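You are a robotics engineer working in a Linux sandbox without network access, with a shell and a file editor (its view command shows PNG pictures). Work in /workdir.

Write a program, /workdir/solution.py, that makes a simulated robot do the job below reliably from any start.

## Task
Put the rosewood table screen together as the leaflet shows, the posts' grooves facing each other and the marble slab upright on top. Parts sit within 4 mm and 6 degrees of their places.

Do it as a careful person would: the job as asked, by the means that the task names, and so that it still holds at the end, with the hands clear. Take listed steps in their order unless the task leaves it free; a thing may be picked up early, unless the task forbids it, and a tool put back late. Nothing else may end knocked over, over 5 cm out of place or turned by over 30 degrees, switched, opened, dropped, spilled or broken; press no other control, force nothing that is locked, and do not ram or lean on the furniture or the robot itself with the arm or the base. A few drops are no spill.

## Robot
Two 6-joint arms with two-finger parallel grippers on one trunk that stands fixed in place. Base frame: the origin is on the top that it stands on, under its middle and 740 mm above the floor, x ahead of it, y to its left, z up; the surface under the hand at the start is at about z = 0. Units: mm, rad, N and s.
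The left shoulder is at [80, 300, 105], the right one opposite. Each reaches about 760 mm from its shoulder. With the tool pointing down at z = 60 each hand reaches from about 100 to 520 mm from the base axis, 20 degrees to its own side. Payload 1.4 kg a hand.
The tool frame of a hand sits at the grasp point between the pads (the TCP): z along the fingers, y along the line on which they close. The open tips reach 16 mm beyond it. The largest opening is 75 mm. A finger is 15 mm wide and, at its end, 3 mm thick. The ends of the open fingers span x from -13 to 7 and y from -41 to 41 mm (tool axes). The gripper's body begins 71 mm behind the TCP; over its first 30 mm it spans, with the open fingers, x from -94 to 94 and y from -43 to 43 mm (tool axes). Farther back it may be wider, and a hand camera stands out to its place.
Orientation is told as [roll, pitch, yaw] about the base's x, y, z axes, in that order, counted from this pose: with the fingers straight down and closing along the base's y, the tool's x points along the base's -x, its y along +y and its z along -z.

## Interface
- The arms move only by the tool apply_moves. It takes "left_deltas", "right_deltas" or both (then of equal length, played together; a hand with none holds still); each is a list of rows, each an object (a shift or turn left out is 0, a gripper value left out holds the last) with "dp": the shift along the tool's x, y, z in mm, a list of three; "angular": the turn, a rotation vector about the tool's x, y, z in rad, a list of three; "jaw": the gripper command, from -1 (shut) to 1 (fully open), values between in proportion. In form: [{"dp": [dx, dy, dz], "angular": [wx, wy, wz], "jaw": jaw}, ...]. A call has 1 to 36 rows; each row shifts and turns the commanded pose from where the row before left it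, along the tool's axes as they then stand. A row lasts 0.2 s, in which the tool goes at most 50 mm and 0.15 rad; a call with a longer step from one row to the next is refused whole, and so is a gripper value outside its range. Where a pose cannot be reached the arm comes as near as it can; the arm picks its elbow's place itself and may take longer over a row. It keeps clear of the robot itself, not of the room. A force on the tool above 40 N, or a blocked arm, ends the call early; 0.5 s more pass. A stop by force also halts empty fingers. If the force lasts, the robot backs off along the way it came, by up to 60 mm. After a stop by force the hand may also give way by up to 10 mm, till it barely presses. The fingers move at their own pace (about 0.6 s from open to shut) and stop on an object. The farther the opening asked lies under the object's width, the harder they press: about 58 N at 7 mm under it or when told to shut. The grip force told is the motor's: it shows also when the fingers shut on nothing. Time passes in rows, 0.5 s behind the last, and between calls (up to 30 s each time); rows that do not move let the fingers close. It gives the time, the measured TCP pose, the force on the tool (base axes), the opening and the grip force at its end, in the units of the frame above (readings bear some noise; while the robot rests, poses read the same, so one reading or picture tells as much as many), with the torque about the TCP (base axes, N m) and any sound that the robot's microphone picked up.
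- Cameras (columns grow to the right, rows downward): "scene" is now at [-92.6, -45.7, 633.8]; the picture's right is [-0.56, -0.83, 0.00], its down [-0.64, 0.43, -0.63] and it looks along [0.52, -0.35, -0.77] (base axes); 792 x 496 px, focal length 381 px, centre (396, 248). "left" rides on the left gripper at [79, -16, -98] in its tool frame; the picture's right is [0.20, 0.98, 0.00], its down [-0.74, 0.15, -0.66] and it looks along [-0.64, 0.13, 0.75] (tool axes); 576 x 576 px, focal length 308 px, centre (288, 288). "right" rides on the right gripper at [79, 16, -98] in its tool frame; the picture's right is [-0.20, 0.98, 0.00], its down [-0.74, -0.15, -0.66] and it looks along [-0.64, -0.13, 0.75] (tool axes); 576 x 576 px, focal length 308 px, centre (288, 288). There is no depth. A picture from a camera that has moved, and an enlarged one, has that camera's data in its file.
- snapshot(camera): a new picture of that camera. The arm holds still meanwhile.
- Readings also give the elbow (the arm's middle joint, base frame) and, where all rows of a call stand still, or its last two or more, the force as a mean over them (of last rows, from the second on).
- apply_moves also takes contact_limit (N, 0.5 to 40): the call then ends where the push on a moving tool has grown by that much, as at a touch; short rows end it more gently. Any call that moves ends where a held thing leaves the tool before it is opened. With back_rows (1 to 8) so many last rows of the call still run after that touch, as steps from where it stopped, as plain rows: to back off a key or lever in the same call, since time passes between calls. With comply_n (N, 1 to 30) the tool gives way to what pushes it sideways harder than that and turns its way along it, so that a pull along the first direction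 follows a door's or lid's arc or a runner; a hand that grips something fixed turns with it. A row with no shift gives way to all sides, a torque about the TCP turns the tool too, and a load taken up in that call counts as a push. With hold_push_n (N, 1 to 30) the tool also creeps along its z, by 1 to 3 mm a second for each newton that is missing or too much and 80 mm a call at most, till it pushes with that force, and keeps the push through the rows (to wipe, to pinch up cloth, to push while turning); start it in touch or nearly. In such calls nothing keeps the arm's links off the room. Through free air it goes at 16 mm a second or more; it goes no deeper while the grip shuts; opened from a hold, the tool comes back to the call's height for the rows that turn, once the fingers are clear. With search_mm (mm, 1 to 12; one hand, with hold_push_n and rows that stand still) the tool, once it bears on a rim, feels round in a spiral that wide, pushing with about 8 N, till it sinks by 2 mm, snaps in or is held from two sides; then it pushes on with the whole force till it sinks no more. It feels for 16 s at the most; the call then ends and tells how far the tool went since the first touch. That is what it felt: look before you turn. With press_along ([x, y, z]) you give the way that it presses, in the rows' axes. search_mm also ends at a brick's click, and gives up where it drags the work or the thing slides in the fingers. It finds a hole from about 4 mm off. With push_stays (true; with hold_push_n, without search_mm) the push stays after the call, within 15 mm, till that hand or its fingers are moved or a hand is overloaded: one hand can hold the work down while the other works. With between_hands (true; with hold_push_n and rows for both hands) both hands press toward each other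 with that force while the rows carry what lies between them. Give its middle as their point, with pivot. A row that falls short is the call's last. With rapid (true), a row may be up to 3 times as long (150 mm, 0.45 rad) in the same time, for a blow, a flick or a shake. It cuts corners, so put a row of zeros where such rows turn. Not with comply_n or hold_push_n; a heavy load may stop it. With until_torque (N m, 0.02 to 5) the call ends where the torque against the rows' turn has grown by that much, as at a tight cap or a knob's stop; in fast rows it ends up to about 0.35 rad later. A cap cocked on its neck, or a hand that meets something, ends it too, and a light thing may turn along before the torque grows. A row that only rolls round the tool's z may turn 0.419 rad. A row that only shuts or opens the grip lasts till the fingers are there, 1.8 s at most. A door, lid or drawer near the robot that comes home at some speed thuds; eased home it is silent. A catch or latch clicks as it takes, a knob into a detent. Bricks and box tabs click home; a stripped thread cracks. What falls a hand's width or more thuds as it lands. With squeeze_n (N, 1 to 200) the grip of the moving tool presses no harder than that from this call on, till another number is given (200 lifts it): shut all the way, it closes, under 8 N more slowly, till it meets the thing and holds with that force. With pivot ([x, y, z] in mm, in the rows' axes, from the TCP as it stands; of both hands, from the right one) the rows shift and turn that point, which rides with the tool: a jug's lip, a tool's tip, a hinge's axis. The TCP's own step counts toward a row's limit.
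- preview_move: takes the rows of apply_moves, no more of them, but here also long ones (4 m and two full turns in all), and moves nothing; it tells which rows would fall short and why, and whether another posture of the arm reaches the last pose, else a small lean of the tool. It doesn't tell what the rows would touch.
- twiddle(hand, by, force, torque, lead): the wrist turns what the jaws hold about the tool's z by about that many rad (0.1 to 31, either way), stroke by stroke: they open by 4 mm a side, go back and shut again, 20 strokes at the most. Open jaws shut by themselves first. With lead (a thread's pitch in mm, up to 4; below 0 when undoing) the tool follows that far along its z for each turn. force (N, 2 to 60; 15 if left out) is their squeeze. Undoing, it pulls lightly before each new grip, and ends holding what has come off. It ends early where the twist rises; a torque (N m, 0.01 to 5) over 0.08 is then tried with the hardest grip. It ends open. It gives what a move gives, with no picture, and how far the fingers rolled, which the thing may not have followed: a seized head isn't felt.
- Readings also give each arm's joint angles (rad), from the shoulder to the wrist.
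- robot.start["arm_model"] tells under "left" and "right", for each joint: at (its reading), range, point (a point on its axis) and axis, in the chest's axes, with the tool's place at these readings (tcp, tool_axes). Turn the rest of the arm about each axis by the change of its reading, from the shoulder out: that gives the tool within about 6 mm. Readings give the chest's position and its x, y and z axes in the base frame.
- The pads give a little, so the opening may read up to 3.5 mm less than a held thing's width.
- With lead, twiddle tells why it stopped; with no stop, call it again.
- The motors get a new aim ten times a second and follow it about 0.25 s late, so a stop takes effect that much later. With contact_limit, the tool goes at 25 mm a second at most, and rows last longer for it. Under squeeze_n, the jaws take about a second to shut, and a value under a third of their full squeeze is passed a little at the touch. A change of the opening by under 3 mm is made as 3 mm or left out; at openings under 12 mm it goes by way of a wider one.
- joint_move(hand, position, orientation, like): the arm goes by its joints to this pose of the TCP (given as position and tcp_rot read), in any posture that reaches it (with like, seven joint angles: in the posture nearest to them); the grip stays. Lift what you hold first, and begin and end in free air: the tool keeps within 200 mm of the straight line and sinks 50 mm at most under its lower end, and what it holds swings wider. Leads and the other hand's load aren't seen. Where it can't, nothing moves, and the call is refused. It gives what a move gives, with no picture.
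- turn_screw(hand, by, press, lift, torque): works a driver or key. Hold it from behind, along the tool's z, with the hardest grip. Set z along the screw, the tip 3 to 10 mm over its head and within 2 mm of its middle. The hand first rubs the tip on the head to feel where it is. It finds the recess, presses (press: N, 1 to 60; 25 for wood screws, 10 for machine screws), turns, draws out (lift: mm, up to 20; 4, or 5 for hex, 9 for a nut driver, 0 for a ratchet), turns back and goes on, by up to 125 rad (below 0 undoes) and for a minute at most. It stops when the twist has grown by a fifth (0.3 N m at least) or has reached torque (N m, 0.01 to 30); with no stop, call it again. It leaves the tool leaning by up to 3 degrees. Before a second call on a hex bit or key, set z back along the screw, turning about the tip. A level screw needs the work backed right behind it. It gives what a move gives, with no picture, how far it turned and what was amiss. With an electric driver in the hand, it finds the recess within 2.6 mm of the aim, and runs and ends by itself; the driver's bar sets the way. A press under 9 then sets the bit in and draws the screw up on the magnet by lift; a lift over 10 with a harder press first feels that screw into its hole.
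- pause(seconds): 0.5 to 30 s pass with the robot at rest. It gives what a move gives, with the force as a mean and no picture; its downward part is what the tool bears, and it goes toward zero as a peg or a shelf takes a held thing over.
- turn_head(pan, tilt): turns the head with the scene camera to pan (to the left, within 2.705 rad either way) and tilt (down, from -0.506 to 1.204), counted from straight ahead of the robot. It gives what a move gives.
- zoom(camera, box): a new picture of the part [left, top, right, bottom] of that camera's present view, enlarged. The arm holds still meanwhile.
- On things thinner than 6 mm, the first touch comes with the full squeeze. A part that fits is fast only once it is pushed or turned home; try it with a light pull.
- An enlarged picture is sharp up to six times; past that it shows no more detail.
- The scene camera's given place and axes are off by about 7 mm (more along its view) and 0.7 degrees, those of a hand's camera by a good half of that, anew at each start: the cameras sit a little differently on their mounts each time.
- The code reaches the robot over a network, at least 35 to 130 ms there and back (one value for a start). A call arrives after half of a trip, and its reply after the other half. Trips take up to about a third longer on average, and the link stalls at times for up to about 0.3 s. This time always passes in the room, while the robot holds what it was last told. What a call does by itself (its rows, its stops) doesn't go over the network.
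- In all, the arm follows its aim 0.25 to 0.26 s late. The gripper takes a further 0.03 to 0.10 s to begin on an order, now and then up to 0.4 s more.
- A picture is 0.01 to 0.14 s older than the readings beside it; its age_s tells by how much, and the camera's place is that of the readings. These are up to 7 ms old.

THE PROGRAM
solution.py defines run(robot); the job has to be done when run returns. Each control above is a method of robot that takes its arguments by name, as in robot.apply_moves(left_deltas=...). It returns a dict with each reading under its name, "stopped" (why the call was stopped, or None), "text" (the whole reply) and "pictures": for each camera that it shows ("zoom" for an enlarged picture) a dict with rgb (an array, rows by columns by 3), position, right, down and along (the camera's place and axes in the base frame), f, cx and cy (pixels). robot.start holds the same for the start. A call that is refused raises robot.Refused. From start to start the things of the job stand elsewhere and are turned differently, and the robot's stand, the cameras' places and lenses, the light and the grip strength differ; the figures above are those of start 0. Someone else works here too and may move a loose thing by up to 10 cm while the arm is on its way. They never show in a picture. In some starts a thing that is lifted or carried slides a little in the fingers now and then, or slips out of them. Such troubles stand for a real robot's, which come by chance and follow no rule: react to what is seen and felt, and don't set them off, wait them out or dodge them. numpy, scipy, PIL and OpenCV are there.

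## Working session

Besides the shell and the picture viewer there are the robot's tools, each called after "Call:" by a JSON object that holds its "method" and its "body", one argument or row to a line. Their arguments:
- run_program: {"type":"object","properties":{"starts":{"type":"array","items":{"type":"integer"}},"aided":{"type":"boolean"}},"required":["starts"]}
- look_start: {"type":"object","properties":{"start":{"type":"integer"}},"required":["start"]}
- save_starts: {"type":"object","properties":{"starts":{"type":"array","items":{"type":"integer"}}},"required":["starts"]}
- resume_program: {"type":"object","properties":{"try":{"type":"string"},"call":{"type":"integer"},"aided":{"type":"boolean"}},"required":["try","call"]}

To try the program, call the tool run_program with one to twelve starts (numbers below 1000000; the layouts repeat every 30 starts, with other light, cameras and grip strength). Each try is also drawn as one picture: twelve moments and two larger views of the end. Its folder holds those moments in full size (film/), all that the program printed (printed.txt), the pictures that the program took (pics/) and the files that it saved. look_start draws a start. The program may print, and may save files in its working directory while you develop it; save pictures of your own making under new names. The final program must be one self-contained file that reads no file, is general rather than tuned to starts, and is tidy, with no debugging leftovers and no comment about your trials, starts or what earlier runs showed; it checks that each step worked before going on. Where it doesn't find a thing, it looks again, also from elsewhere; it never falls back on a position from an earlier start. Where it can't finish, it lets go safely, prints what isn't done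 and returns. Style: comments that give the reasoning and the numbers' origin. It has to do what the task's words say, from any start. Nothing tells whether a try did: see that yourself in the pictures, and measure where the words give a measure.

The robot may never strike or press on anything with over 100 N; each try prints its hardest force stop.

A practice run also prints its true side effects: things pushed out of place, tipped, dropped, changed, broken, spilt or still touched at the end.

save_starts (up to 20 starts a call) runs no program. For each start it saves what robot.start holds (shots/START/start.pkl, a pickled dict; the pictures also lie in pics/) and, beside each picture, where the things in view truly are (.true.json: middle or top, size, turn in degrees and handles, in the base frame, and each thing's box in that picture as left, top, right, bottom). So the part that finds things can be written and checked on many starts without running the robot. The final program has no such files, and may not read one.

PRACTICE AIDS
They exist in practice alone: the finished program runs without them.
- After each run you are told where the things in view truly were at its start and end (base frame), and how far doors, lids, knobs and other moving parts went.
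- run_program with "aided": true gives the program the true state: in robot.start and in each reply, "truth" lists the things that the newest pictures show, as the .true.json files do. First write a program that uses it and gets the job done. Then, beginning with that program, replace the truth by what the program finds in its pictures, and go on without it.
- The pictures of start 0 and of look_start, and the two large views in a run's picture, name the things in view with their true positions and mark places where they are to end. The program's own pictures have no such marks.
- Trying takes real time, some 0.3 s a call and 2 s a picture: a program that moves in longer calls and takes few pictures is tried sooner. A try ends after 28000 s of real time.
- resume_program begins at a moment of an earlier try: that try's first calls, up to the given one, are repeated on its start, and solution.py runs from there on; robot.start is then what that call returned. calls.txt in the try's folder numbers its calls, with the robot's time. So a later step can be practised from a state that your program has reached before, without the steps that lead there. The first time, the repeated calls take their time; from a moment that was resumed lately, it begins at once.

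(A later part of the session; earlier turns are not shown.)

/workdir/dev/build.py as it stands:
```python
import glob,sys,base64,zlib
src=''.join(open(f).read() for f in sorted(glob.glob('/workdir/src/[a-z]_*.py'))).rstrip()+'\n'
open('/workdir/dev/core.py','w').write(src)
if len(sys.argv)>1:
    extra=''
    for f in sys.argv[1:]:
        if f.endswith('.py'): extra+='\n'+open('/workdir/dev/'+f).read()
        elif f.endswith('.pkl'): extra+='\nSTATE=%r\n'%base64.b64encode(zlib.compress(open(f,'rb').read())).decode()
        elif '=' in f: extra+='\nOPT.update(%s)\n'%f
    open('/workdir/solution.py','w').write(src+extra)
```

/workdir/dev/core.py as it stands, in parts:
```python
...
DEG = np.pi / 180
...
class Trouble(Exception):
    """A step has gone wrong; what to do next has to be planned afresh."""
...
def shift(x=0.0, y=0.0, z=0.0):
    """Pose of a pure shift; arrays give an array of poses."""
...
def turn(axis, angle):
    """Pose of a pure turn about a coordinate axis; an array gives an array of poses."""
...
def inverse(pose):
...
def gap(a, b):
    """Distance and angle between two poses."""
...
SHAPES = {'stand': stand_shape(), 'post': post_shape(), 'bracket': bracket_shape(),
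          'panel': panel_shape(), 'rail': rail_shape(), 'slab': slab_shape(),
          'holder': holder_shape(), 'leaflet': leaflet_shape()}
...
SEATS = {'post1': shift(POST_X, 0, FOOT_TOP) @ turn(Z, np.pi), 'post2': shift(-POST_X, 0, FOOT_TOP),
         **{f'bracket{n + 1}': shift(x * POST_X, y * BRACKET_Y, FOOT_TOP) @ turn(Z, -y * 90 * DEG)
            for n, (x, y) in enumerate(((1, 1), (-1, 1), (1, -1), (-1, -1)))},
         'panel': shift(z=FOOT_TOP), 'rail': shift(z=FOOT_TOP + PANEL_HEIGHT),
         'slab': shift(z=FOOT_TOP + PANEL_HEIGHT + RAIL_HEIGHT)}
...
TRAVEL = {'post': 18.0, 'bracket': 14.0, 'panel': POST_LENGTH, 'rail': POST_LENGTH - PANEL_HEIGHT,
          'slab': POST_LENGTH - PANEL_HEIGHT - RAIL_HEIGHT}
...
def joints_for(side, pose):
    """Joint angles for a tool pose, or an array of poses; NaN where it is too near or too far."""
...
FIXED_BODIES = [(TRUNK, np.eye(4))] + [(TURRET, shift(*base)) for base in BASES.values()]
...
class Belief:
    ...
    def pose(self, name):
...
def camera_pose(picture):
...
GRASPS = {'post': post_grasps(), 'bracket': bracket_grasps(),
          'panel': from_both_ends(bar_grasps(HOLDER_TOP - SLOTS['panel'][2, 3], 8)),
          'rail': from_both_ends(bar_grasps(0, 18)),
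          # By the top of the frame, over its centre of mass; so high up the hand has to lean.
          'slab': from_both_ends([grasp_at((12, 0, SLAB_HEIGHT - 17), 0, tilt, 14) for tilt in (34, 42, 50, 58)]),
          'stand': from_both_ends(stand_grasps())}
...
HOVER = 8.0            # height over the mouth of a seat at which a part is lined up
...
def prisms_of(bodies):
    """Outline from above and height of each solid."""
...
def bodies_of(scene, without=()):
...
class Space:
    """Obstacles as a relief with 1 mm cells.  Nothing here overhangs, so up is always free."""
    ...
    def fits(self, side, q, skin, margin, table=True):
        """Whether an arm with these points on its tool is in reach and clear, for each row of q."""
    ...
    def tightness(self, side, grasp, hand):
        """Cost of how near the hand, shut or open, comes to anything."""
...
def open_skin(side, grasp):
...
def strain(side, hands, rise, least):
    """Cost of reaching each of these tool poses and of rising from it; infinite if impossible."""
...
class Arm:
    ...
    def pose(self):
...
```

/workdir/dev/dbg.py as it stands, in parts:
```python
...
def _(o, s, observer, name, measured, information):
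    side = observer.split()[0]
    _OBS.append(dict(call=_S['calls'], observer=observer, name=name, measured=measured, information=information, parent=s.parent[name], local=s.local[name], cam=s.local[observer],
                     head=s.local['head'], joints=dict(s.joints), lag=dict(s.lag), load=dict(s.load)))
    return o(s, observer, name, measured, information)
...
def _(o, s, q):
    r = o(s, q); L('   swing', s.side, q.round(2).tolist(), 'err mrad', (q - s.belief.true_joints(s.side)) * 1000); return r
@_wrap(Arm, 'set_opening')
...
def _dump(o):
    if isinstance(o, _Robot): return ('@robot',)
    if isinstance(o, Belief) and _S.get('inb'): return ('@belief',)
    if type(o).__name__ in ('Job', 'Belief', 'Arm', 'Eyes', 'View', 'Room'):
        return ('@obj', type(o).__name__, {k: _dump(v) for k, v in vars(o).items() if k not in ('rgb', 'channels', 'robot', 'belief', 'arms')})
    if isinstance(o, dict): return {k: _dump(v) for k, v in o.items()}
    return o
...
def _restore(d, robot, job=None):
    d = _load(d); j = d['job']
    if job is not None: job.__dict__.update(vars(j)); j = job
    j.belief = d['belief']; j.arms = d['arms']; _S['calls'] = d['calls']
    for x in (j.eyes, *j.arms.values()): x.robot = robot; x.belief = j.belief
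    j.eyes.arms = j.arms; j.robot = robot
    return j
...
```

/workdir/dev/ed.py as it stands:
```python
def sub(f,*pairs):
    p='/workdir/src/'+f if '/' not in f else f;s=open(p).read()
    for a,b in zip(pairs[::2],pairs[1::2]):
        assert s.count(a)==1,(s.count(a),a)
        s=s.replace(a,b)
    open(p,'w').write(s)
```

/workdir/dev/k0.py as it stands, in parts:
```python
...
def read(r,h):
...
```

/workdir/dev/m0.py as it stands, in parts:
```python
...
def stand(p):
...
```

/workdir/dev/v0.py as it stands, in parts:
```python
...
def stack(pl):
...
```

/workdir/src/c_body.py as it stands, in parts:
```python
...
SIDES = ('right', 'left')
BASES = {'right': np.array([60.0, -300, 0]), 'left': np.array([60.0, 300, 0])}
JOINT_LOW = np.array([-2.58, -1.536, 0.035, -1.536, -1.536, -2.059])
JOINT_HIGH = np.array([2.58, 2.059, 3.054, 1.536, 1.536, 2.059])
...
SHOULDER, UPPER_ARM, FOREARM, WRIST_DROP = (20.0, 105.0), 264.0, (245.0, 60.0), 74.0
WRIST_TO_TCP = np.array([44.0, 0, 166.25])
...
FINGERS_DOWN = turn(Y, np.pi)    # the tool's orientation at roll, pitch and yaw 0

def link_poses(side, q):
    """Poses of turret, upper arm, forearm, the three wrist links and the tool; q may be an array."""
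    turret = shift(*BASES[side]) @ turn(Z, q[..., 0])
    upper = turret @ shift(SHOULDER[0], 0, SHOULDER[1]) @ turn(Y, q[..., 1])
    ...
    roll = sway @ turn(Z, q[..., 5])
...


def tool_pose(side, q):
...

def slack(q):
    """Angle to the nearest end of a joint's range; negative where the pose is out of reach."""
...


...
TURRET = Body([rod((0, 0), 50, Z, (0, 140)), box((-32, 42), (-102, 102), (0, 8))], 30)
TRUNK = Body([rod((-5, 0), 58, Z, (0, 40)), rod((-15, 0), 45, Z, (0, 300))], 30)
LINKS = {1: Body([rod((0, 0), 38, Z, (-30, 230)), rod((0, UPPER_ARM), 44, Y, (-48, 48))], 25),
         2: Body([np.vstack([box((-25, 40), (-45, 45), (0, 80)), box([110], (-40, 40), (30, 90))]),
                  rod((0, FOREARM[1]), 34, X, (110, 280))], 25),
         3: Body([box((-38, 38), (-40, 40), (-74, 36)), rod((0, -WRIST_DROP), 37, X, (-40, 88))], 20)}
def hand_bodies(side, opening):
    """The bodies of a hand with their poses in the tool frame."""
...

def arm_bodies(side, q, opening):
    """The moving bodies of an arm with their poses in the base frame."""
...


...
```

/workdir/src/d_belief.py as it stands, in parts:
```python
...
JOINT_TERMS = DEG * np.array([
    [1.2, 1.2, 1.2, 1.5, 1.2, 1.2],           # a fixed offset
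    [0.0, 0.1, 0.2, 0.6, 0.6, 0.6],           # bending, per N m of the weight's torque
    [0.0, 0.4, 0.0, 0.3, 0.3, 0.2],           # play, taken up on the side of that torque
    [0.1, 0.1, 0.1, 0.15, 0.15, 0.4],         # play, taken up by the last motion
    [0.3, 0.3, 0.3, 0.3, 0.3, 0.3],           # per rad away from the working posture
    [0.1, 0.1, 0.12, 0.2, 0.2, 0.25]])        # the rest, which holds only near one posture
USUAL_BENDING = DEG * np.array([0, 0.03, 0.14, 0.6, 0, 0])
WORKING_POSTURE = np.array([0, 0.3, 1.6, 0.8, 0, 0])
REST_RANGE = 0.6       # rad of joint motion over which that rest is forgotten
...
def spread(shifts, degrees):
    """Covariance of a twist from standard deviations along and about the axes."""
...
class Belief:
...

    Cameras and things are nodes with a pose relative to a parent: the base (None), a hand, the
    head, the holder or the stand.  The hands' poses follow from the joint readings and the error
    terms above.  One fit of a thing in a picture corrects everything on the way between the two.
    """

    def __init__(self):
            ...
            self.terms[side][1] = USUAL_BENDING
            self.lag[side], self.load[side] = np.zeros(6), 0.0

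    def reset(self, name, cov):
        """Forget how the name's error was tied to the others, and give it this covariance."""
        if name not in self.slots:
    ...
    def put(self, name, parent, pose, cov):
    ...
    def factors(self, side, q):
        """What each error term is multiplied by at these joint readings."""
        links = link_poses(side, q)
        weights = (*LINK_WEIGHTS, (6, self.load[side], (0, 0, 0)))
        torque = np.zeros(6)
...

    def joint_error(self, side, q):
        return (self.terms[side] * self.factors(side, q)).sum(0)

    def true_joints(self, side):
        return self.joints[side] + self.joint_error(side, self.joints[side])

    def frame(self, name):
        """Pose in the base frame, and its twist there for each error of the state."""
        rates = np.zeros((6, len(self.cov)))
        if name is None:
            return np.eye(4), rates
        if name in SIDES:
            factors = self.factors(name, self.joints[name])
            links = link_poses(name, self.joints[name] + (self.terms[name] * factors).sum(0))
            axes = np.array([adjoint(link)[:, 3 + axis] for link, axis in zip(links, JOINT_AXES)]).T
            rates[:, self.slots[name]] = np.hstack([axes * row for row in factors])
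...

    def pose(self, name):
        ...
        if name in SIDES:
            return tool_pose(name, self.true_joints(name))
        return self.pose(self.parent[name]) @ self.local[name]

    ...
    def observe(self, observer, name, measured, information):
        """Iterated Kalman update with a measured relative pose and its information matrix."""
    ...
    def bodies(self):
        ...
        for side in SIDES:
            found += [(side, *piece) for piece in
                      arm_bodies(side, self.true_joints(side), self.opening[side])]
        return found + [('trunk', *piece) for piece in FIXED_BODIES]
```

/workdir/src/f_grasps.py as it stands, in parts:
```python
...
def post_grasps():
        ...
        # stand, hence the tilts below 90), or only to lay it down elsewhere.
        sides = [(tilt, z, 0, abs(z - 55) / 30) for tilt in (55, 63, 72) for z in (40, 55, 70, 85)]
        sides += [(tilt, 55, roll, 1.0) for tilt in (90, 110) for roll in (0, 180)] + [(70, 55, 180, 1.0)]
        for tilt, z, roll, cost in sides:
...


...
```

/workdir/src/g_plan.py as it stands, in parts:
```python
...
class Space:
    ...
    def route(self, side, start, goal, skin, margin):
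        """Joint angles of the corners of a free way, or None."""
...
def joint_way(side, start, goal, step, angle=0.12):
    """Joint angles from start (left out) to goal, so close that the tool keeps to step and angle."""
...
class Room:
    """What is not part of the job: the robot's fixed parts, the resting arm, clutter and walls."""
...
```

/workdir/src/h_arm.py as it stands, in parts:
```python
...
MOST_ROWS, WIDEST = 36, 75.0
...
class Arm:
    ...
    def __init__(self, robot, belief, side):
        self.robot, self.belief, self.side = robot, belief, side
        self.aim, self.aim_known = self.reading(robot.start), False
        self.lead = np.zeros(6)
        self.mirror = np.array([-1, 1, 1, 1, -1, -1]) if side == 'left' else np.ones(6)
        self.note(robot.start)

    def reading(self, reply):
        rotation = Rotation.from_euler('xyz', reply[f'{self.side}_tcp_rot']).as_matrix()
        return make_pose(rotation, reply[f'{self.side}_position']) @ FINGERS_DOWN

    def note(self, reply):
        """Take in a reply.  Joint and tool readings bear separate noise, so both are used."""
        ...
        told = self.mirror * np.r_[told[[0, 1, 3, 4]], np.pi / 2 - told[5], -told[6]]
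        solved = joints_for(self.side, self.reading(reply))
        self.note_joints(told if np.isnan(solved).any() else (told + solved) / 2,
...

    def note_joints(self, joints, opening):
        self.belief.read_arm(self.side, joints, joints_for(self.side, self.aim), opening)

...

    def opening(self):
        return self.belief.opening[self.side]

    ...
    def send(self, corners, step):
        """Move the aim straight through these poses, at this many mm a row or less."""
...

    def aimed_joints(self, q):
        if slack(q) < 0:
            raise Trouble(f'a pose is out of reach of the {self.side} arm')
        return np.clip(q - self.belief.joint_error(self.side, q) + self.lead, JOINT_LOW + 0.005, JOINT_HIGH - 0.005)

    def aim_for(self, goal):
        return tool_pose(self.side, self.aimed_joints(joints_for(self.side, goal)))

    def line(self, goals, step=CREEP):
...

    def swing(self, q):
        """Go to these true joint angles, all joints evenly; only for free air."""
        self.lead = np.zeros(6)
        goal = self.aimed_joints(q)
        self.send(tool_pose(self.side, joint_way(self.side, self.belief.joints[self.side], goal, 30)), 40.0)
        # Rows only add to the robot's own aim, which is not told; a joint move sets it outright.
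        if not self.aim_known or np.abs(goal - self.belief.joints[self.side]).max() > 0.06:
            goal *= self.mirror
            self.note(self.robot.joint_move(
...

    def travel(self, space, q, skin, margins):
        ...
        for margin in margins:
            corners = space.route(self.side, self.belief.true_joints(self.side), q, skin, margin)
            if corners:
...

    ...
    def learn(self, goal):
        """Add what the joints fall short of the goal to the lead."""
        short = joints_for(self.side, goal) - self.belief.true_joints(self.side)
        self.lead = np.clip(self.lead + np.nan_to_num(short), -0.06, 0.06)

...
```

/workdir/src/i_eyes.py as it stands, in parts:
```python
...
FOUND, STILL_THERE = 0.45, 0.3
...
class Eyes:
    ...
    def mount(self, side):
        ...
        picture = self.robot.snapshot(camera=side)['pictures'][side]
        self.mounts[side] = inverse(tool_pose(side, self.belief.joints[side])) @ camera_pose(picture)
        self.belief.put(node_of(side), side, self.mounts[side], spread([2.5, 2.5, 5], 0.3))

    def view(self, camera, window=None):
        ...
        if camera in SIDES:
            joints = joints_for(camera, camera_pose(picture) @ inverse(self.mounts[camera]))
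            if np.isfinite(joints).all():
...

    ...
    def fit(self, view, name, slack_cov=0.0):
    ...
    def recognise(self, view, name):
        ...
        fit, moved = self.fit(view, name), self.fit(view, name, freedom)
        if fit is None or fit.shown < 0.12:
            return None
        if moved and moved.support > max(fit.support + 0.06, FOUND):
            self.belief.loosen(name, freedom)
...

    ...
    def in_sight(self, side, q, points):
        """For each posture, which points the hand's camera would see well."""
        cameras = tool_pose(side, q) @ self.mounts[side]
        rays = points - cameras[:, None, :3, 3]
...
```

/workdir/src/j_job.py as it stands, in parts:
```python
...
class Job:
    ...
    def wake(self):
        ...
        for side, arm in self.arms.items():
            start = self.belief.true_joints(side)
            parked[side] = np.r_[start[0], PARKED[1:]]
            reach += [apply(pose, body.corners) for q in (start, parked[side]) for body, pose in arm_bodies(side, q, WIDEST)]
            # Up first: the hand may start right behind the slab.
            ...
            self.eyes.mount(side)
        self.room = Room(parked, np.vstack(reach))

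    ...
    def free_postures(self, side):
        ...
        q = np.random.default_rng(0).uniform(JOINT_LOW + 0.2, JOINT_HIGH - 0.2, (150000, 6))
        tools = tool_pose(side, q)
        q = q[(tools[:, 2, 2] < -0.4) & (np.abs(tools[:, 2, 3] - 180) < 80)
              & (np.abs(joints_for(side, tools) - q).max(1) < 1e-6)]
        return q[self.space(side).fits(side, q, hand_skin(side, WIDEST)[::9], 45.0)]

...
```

```bash
cd /workdir/dev; export OMP_NUM_THREADS=1 OPENBLAS_NUM_THREADS=1; python build.py; (python t5.py 24 20 19 > /tmp/o1 &  python t5.py 13 8 22 > /tmp/o2; wait); cat /tmp/o1 /tmp/o2
cat > m1.py <<'EOF'
from core import *
import sys
xs=np.arange(140,500,20);ys=np.arange(-560,60,20);yaws=np.arange(0,180,15)
# polar layout: by symmetry only distance and relative yaw count
R=np.arange(140,460,20);stands=(shift(60+R,-300)[:,None]@turn(Z,np.arange(-90,90,15)*DEG)).reshape(-1,4,4)
def table(kind,pose,present,sel=lambda g:True):
    frame=Space(prisms_of([(SHAPES['stand'],np.eye(4))]+bodies_of({s:SEATS[s] for s in present})));best=np.full(len(stands),np.inf)
    for g in GRASPS[kind]:
        if not sel(g): continue
        for drop in range(0,37 if kind in('panel','rail') else 1,4):
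            hand=shift(z=drop)@pose@g.pose
            if hand[2,2]>.2 or np.isinf(t:=frame.tightness('right',g,hand)): continue
            c=strain('right',stands@hand,TRAVEL[kind]+HOVER+14-drop,.1)
            ok=np.isfinite(c);ok[ok]=Space(prisms_of(FIXED_BODIES[1:2])).fits('right',joints_for('right',(stands@hand)[ok]),open_skin('right',g)[::9],8.,False)
            best=np.minimum(best,np.where(ok,c+t+g.cost+drop/6,np.inf));break
    return best.reshape(len(R),-1)
side=lambda g:g.pose[2,3]<105 and g.pose[0,2]<-.5
top=lambda g:g.pose[2,3]>105
P=['post1','post2'];B=P+[f'bracket{k}' for k in(1,2,3,4)]
T={'far':table('post',SEATS['post1'],[],side),'nearL':table('post',SEATS['post2']@turn(Z,np.pi/2),['post1'],side),'nearR':table('post',SEATS['post2']@turn(Z,-np.pi/2),['post1'],side),'near180':table('post',SEATS['post2']@turn(Z,np.pi),['post1'],side),'neartop':table('post',SEATS['post2'],['post1'],top)}
for k in (1,2,3,4): T[f'b{k}']=table('bracket',SEATS[f'bracket{k}'],P)
T['panel']=table('panel',SEATS['panel'],B);T['rail']=table('rail',SEATS['rail'],B+['panel']);T['slab']=table('slab',SEATS['slab'],B+['panel','rail'])
print('     '+' '.join('%-12s'%k for k in T))
for i,r in enumerate(R): print('%4d '%r+' '.join(''.join('.' if np.isinf(v) else str(min(9,int(v))) for v in t[i]) for t in T.values()))
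EOF
python m1.py
```

```text
24 15s p1:rt72 stand:r>(320,-200,-120)t35 p2:rt72 p2:rt55 b1:rt55 b2:rt55 stand:r>(320,-189,-137)t44 stand:l>(320,-164,-174)t52 b3:rt55 b4:rt48 panel:rt22d8 rail:rt22 slab:rt58
20 11s stand:r>(320,-200,165)t0 p2:rt55 p1:rt72 p1:rt55 b1:rt55 b2:rt55 b3:lt55 b4:lt55 panel:rt22d8 rail:rt30 slab:rt58
19 10s stand:r>(260,-420,180)t0d35 p1:rt72 p2:r>(266,-492,31)t20 stand:r>(280,-420,180)t35 p2:rt55 p2:rt55 b2:rt10 b1:rt30 b3:rt10 b4:rt10 panel:rt22d8 rail:rt15 slab:rt58
13 13s stand:r>(340,-220,165)t0 p1:rt63 p2:rt63 p2:rt55 b1:rt10 b3:rt20 stand:r>(329,-231,-179)t44 b4:lt55 stand:l>(340,-280,-165)t52 b2:rt10 panel:rt22d8 rail:rt22 slab:rt50
8 15s stand:r>(300,-180,60)t0 p1:rt63 p2:r>(393,-382,64)t0 p2:rt55 p2:rt55 b1:rt55 b2:rt55 stand:l>(300,-173,40)t44 b4:rt20 stand:l>(300,-180,0)t44 b3:rt55 panel:rt22d8 rail:rt30 slab:rt58
22 11s stand:r>(320,-380,-165)t0 p1:rt72 p2:r>(327,-524,29)t0 p2:rt55 p2:rt55 b1:rt55 b2:rt55 b4:rt10 stand:r>(300,-360,180)t44 b3:rt20 panel:rt22d8 rail:rt30 slab:rt58
     far          nearL        nearR        near180      neartop      b1           b2           b3           b4           panel        rail         slab        
 140 .300.....003 ............ ............ ............ 23.........3 111111111112 11123....... .21111111111 ........3211 ............ ............ ............
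 160 .10000000001 ............ ............ ............ 01.........1 111111111111 111223...... .11111111111 .......32211 ............ ....4....... ............
 180 .00000000000 ............ ............ ............ 001.......10 111111111111 1111234..... .11111111111 ......432111 ....87..8... ....21932... ............
 200 .00000000000 ............ ............ ............ 0012.....210 111111111111 11111234.... .11111111111 .....4321111 ....75777... ...3112213.. ............
 220 300000000000 ............ 0........... ............ 000043.34000 111111111111 111112233... 411111111111 4...33221111 ...8654568.. ...3111113.. ....21012...
 240 300000000000 ........2... 0...2....... ....1...1... 000022122000 111111111111 111111222... 111111111111 1...22211111 ...8544458.. ...2111112.. ....00000...
 260 300000000000 ........0000 00000....... ...10...01.. 000000000000 111111111111 1111111111.2 111111111111 14.111111111 ...7543457.. ..411111114. ....00000...
 280 200000000000 ........0000 00000....... ...00...00.. 000000000000 122222211111 111111111112 111111222222 121111111111 ...6433346.. ..411111114. ....00000...
 300 200000000000 ........0000 00000....... ..3000.0003. 000000000000 223333211111 211111111111 111111233332 111111111111 ...6433346.. ..311111113. ...3000003..
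 320 200000000000 .......30000 000003...... ..200000002. 000000000000 334444311111 321111111111 111111344443 111111111112 ...6433346.. ..311111113. ...2000002..
 340 300000000000 .......20000 000002...... ..100000001. 000000000000 34....421111 332111111111 1111124....4 111111111123 ...6433346.. ..311111113. ...1000001..
 360 300000000000 .......10000 000001...... ..000000000. 000000000000 .......31111 .42211111111 111113...... 111111111224 ...6433346.. ..411111114. ...1000001..
 380 400000000000 .......00000 000000...... ..000000000. 000000000000 .......41111 ..3211111111 111114...... 11111111123. ...7533357.. ..411111114. ...0000000..
 400 .00000000000 .......00000 000000...... ..000000000. 000000000000 ........1111 ..4321111111 11111....... 11111111234. ...7543457.. ..711111117. ...0000000..
 420 .00000000000 .......00000 000000...... ..000000000. 000000000000 ........1111 ...432111111 11111....... 1111111234.. ...8554558.. ..721111127. ...1000001..
 440 .00001110000 .......00000 000000...... ..000000000. 000000000000 ........1111 ....42211111 11111....... 111111224... ...9655569.. ..831111138. ...1000001..
```

```bash
cd /workdir/dev; python - <<'EOF'
import re
p='/workdir/src/c_body.py';s=open(p).read()
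a=s.index('def link_poses');b=s.index('def slack(q)')
s=s[:a]+'''class Linkage:
    """An arm's kinematics, given where its base stands and what its joint readings are off by.

    Joint readings `q` and poses may also be arrays of them.
    """

    def __init__(self, side, base, offsets=0.0):
        self.side, self.base, self.offsets = side, base, offsets

    def links(self, q):
        """Poses of turret, upper arm, forearm, the three wrist links and the tool."""
        q = q + self.offsets
        turret = self.base @ turn(Z, q[..., 0])
        upper = turret @ shift(SHOULDER[0], 0, SHOULDER[1]) @ turn(Y, q[..., 1])
        fore = upper @ shift(z=UPPER_ARM) @ turn(Y, q[..., 2] - np.pi / 2)
        pitch = fore @ shift(FOREARM[0], 0, FOREARM[1]) @ turn(Y, q[..., 3] - np.pi / 2)
        sway = pitch @ shift(z=-WRIST_DROP) @ turn(X, q[..., 4])
        roll = sway @ turn(Z, q[..., 5])
        return turret, upper, fore, pitch, sway, roll, roll @ FINGERS_DOWN @ shift(*WRIST_TO_TCP)

    def tool(self, q):
        return self.links(q)[-1]

    def joints(self, pose):
        """Joint readings for a pose of the tool; NaN where it is too near or too far."""
        pose = inverse(self.base) @ pose
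        rotation = pose[..., :3, :3]
        x, y, z = np.moveaxis(pose[..., :3, 3] - rotation @ WRIST_TO_TCP, -1, 0)
        yaw = np.arctan2(y, x)
        cos, sin = np.cos(yaw)[..., None], np.sin(yaw)[..., None]
        outward = cos * rotation[..., 0, :] + sin * rotation[..., 1, :]
        sideways = cos * rotation[..., 1, :] - sin * rotation[..., 0, :]
        sway = np.arcsin(np.clip(sideways[..., 2], -1, 1))
        pitch = np.arctan2(-outward[..., 2], -rotation[..., 2, 2])
        roll = np.arctan2(-sideways[..., 0], sideways[..., 1])
        out = np.hypot(x, y) - SHOULDER[0] + WRIST_DROP * np.sin(pitch)
        up = z - SHOULDER[1] + WRIST_DROP * np.cos(pitch)
        fore, span = np.hypot(*FOREARM), np.hypot(out, up)
        # Nearly stretched, or with the wrist close to the turret's axis, the arm is hard to steer.
        span = np.where((span < 0.985 * (UPPER_ARM + fore)) & (np.hypot(x, y) > 110), span, np.nan)
        at_shoulder = np.clip((UPPER_ARM ** 2 + span ** 2 - fore ** 2) / (2 * UPPER_ARM * span), -1, 1)
        at_elbow = np.clip((UPPER_ARM ** 2 + fore ** 2 - span ** 2) / (2 * UPPER_ARM * fore), -1, 1)
        shoulder = np.arctan2(out, up) - np.arccos(at_shoulder)
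        elbow = np.pi - np.arccos(at_elbow) + np.arctan2(FOREARM[1], FOREARM[0])
        return np.stack([yaw, shoulder, elbow, pitch + np.pi - shoulder - elbow, sway, roll], -1) - self.offsets

    def between(self, start, goal, step, angle=0.12):
        """Joints from start (left out) to goal, so close that the tool keeps to step and angle."""
        tools = self.tool(np.linspace(start, goal, 11))
        gaps = np.array([gap(a, b) for a, b in zip(tools, tools[1:])])
        return np.linspace(start, goal, int(10 * (gaps / [step, angle]).max()) + 2)[1:]

    def bodies(self, q, opening):
        """The moving bodies with their poses in the base frame."""
        links = self.links(q)
        return ([(body, links[-1] @ pose) for body, pose in hand_bodies(self.side, opening)]
                + [(body, links[link]) for link, body in LINKS.items()])


NOMINAL = {'right': Linkage('right', shift(60, -300)), 'left': Linkage('left', shift(60, 300))}


'''+s[b:]
s=s.replace("BASES = {'right': np.array([60.0, -300, 0]), 'left': np.array([60.0, 300, 0])}\n","")
s=s[:s.index('def arm_bodies')]
open(p,'w').write(s)

from ed import sub
sub('d_belief.py',
"""    [1.2, 1.2, 1.2, 1.5, 1.2, 1.2],           # a fixed offset
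    [0.0, 0.1, 0.2, 0.6, 0.6, 0.6],           # bending, per N m of the weight's torque
    [0.0, 0.4, 0.0, 0.3, 0.3, 0.2],           # play, taken up on the side of that torque
    [0.1, 0.1, 0.1, 0.15, 0.15, 0.4],         # play, taken up by the last motion
    [0.3, 0.3, 0.3, 0.3, 0.3, 0.3],           # per rad away from the working posture
    [0.1, 0.1, 0.12, 0.2, 0.2, 0.25]])        # the rest, which holds only near one posture
USUAL_BENDING = DEG * np.array([0, 0.03, 0.14, 0.6, 0, 0])
""",
"""    [0.6, 0.6, 0.8, 2.2, 1.8, 1.8],           # a fixed offset
    [0.0, 0.05, 0.08, 0.3, 0.3, 0.3],         # bending, per N m of the weight's torque
    [0.0, 0.15, 0.0, 0.15, 0.15, 0.1],        # play, taken up on the side of that torque
    [0.07, 0.05, 0.05, 0.07, 0.07, 0.15],     # play, taken up by the last motion
    [0.1, 0.1, 0.15, 0.25, 0.2, 0.15],        # per rad away from the working posture
    [0.1, 0.07, 0.09, 0.15, 0.12, 0.15]])     # the rest, which holds only near one posture
USUAL_BENDING = DEG * np.array([0, 0.04, 0.14, 0.45, 0, 0])
""",
"""    head, the holder or the stand.  The hands' poses follow from the joint readings and the error
    terms above.""","""    head, the holder or the stand.  A hand's pose follows from its arm's base, the joint readings
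    and the error terms above.""",
"""            self.lag[side], self.load[side] = np.zeros(6), 0.0
""","""            self.lag[side], self.load[side] = np.zeros(6), 0.0
            # An arm's base was found up to 17 mm and 1 degree from where the readings have it.
            self.put(f'{side} base', None, NOMINAL[side].base, spread([12, 12, 5], np.array([0.4, 0.8, 0.2])))
""",
"links = link_poses(side, q)\n        weights","links = NOMINAL[side].links(q)\n        weights",
"""    def joint_error(self, side, q):
        return (self.terms[side] * self.factors(side, q)).sum(0)

    def true_joints(self, side):
        return self.joints[side] + self.joint_error(side, self.joints[side])
""","""    def linkage(self, side, near=WORKING_POSTURE):
        \"\"\"The arm's true kinematics near a posture.\"\"\"
        return Linkage(side, self.local[f'{side} base'], (self.terms[side] * self.factors(side, near)).sum(0))
""",
"""        rates = np.zeros((6, len(self.cov)))
        if name is None:
            return np.eye(4), rates
        if name in SIDES:
            factors = self.factors(name, self.joints[name])
            links = link_poses(name, self.joints[name] + (self.terms[name] * factors).sum(0))
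""","""        if name is None:
            return np.eye(4), np.zeros((6, len(self.cov)))
        if name in SIDES:
            q, rates = self.joints[name], self.frame(f'{name} base')[1]
            factors, links = self.factors(name, q), self.linkage(name, q).links(q)
""",
"return tool_pose(name, self.true_joints(name))","return self.linkage(name, self.joints[name]).tool(self.joints[name])",
"""            found += [(side, *piece) for piece in
                      arm_bodies(side, self.true_joints(side), self.opening[side])]
        return found + [('trunk', *piece) for piece in FIXED_BODIES]
""","""            q = self.joints[side]
            found += [(side, *piece) for piece in self.linkage(side, q).bodies(q, self.opening[side])]
        return found + [('trunk', *piece) for piece in self.fixed_bodies()]

    def fixed_bodies(self):
        return [(TRUNK, np.eye(4))] + [(TURRET, self.local[f'{side} base']) for side in SIDES]
""")
sub('h_arm.py',
"""        self.robot, self.belief, self.side = robot, belief, side
""","""        self.robot, self.belief, self.side, self.nominal = robot, belief, side, NOMINAL[side]
""",
"""        self.note(robot.start)

""","""        self.note(robot.start)
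        # At the start the fingertips are within some millimetres of where they are read.
        belief.observe(None, side, self.aim, np.diag([1, 1, 1, 0, 0, 0]) / 4.0 ** 2)

""",
"solved = joints_for(self.side, self.reading(reply))","solved = self.nominal.joints(self.reading(reply))",
"joints, joints_for(self.side, self.aim), opening)","joints, self.nominal.joints(self.aim), opening)",
"""    def opening(self):""","""    def joints(self):
        return self.belief.joints[self.side]

    def opening(self):""",
"""    def aimed_joints(self, q):
        if slack(q) < 0:
            raise Trouble(f'a pose is out of reach of the {self.side} arm')
        return np.clip(q - self.belief.joint_error(self.side, q) + self.lead, JOINT_LOW + 0.005, JOINT_HIGH - 0.005)

    def aim_for(self, goal):
        return tool_pose(self.side, self.aimed_joints(joints_for(self.side, goal)))
""","""    def joints_for(self, goal):
        \"\"\"What the joints will read when the tool is truly at the goal.\"\"\"
        q = self.joints()
        for _ in range(2):
            q = self.belief.linkage(self.side, q).joints(goal)
            if slack(q) < -0.02:
                raise Trouble(f'a pose is out of reach of the {self.side} arm')
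        return q

    def aim_for(self, goal):
        return self.nominal.tool(np.clip(self.joints_for(goal) + self.lead, JOINT_LOW + 0.005, JOINT_HIGH - 0.005))
""",
"""    def swing(self, q):
        \"\"\"Go to these true joint angles, all joints evenly; only for free air.\"\"\"
        self.lead = np.zeros(6)
        goal = self.aimed_joints(q)
        self.send(tool_pose(self.side, joint_way(self.side, self.belief.joints[self.side], goal, 30)), 40.0)
""","""    def swing(self, goal):
        \"\"\"Go to these joint readings, all joints evenly; only for free air.\"\"\"
        self.lead = np.zeros(6)
        self.send(self.nominal.tool(self.nominal.between(self.joints(), goal, 30)), 40.0)
""",
"np.abs(goal - self.belief.joints[self.side]).max() > 0.06:\n            goal *= self.mirror","np.abs(goal - self.joints()).max() > 0.06:\n            goal = goal * self.mirror",
"space.route(self.side, self.belief.true_joints(self.side), q, skin, margin)","space.route(self.joints(), q, skin, margin)",
"""        short = joints_for(self.side, goal) - self.belief.true_joints(self.side)
        self.lead = np.clip(self.lead + np.nan_to_num(short), -0.06, 0.06)""","""        self.lead = np.clip(self.lead + self.joints_for(goal) - self.joints(), -0.06, 0.06)""")
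sub('i_eyes.py',
"inverse(tool_pose(side, self.belief.joints[side]))","inverse(NOMINAL[side].tool(self.belief.joints[side]))",
"joints_for(camera, camera_pose(picture)","NOMINAL[camera].joints(camera_pose(picture)",
"cameras = tool_pose(side, q)","cameras = self.belief.linkage(side).tool(q)",
"""        if fit is None or fit.shown < 0.12:
            return None
        if moved and moved.support > max(fit.support + 0.06, FOUND):""","""        if fit is None or fit.shown < 0.12 and fit.support < 0.6:
            return None
        if moved and moved.shown > 0.12 and moved.support > max(fit.support + 0.06, FOUND):""")
sub('f_grasps.py',
"""        sides = [(tilt, z, 0, abs(z - 55) / 30) for tilt in (55, 63, 72) for z in (40, 55, 70, 85)]
""","""        # The camera sees only up to 80 mm toward the tenon, and the mortise should be in view.
        sides = [(tilt, z, 0, max((z + 26) * np.sin(tilt * DEG) - 58, 0) / 4)
                 for tilt in (48, 55, 63, 72) for z in (34, 44, 55, 70)]
""")
p='/workdir/src/j_job.py';s=open(p).read()
s=s.replace("self.belief.true_joints(side)","self.belief.joints[side]").replace("arm_bodies(side, q, WIDEST)","NOMINAL[side].bodies(q, WIDEST)").replace("Room(parked,","Room(self.belief, parked,")
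s=s.replace("tool_pose(side, q)","NOMINAL[side].tool(q)").replace("joints_for(side, tools)","NOMINAL[side].joints(tools)").replace(".fits(side, q,",".fits(q,").replace("joints_for(side, ","arm.joints_for(")
open(p,'w').write(s)
p='/workdir/dev/dbg.py';s=open(p).read()
s=s.replace("s.belief.true_joints(s.side)","s.joints()").replace("head=s.local['head']","head=s.local.get('head')").replace("side = observer.split()[0]\n    _OBS","if observer: _OBS")
s=s.replace("    j.eyes.arms = j.arms; j.robot = robot","    j.eyes.arms = j.arms; j.robot = robot; j.room.belief = j.belief\n    for k, a in j.arms.items(): a.nominal = NOMINAL[k]").replace("'robot', 'belief', 'arms')","'robot', 'belief', 'arms', 'nominal')")
open(p,'w').write(s)
EOF
grep -n "side" ../src/g_plan.py | wc -l
```

```text
72
```

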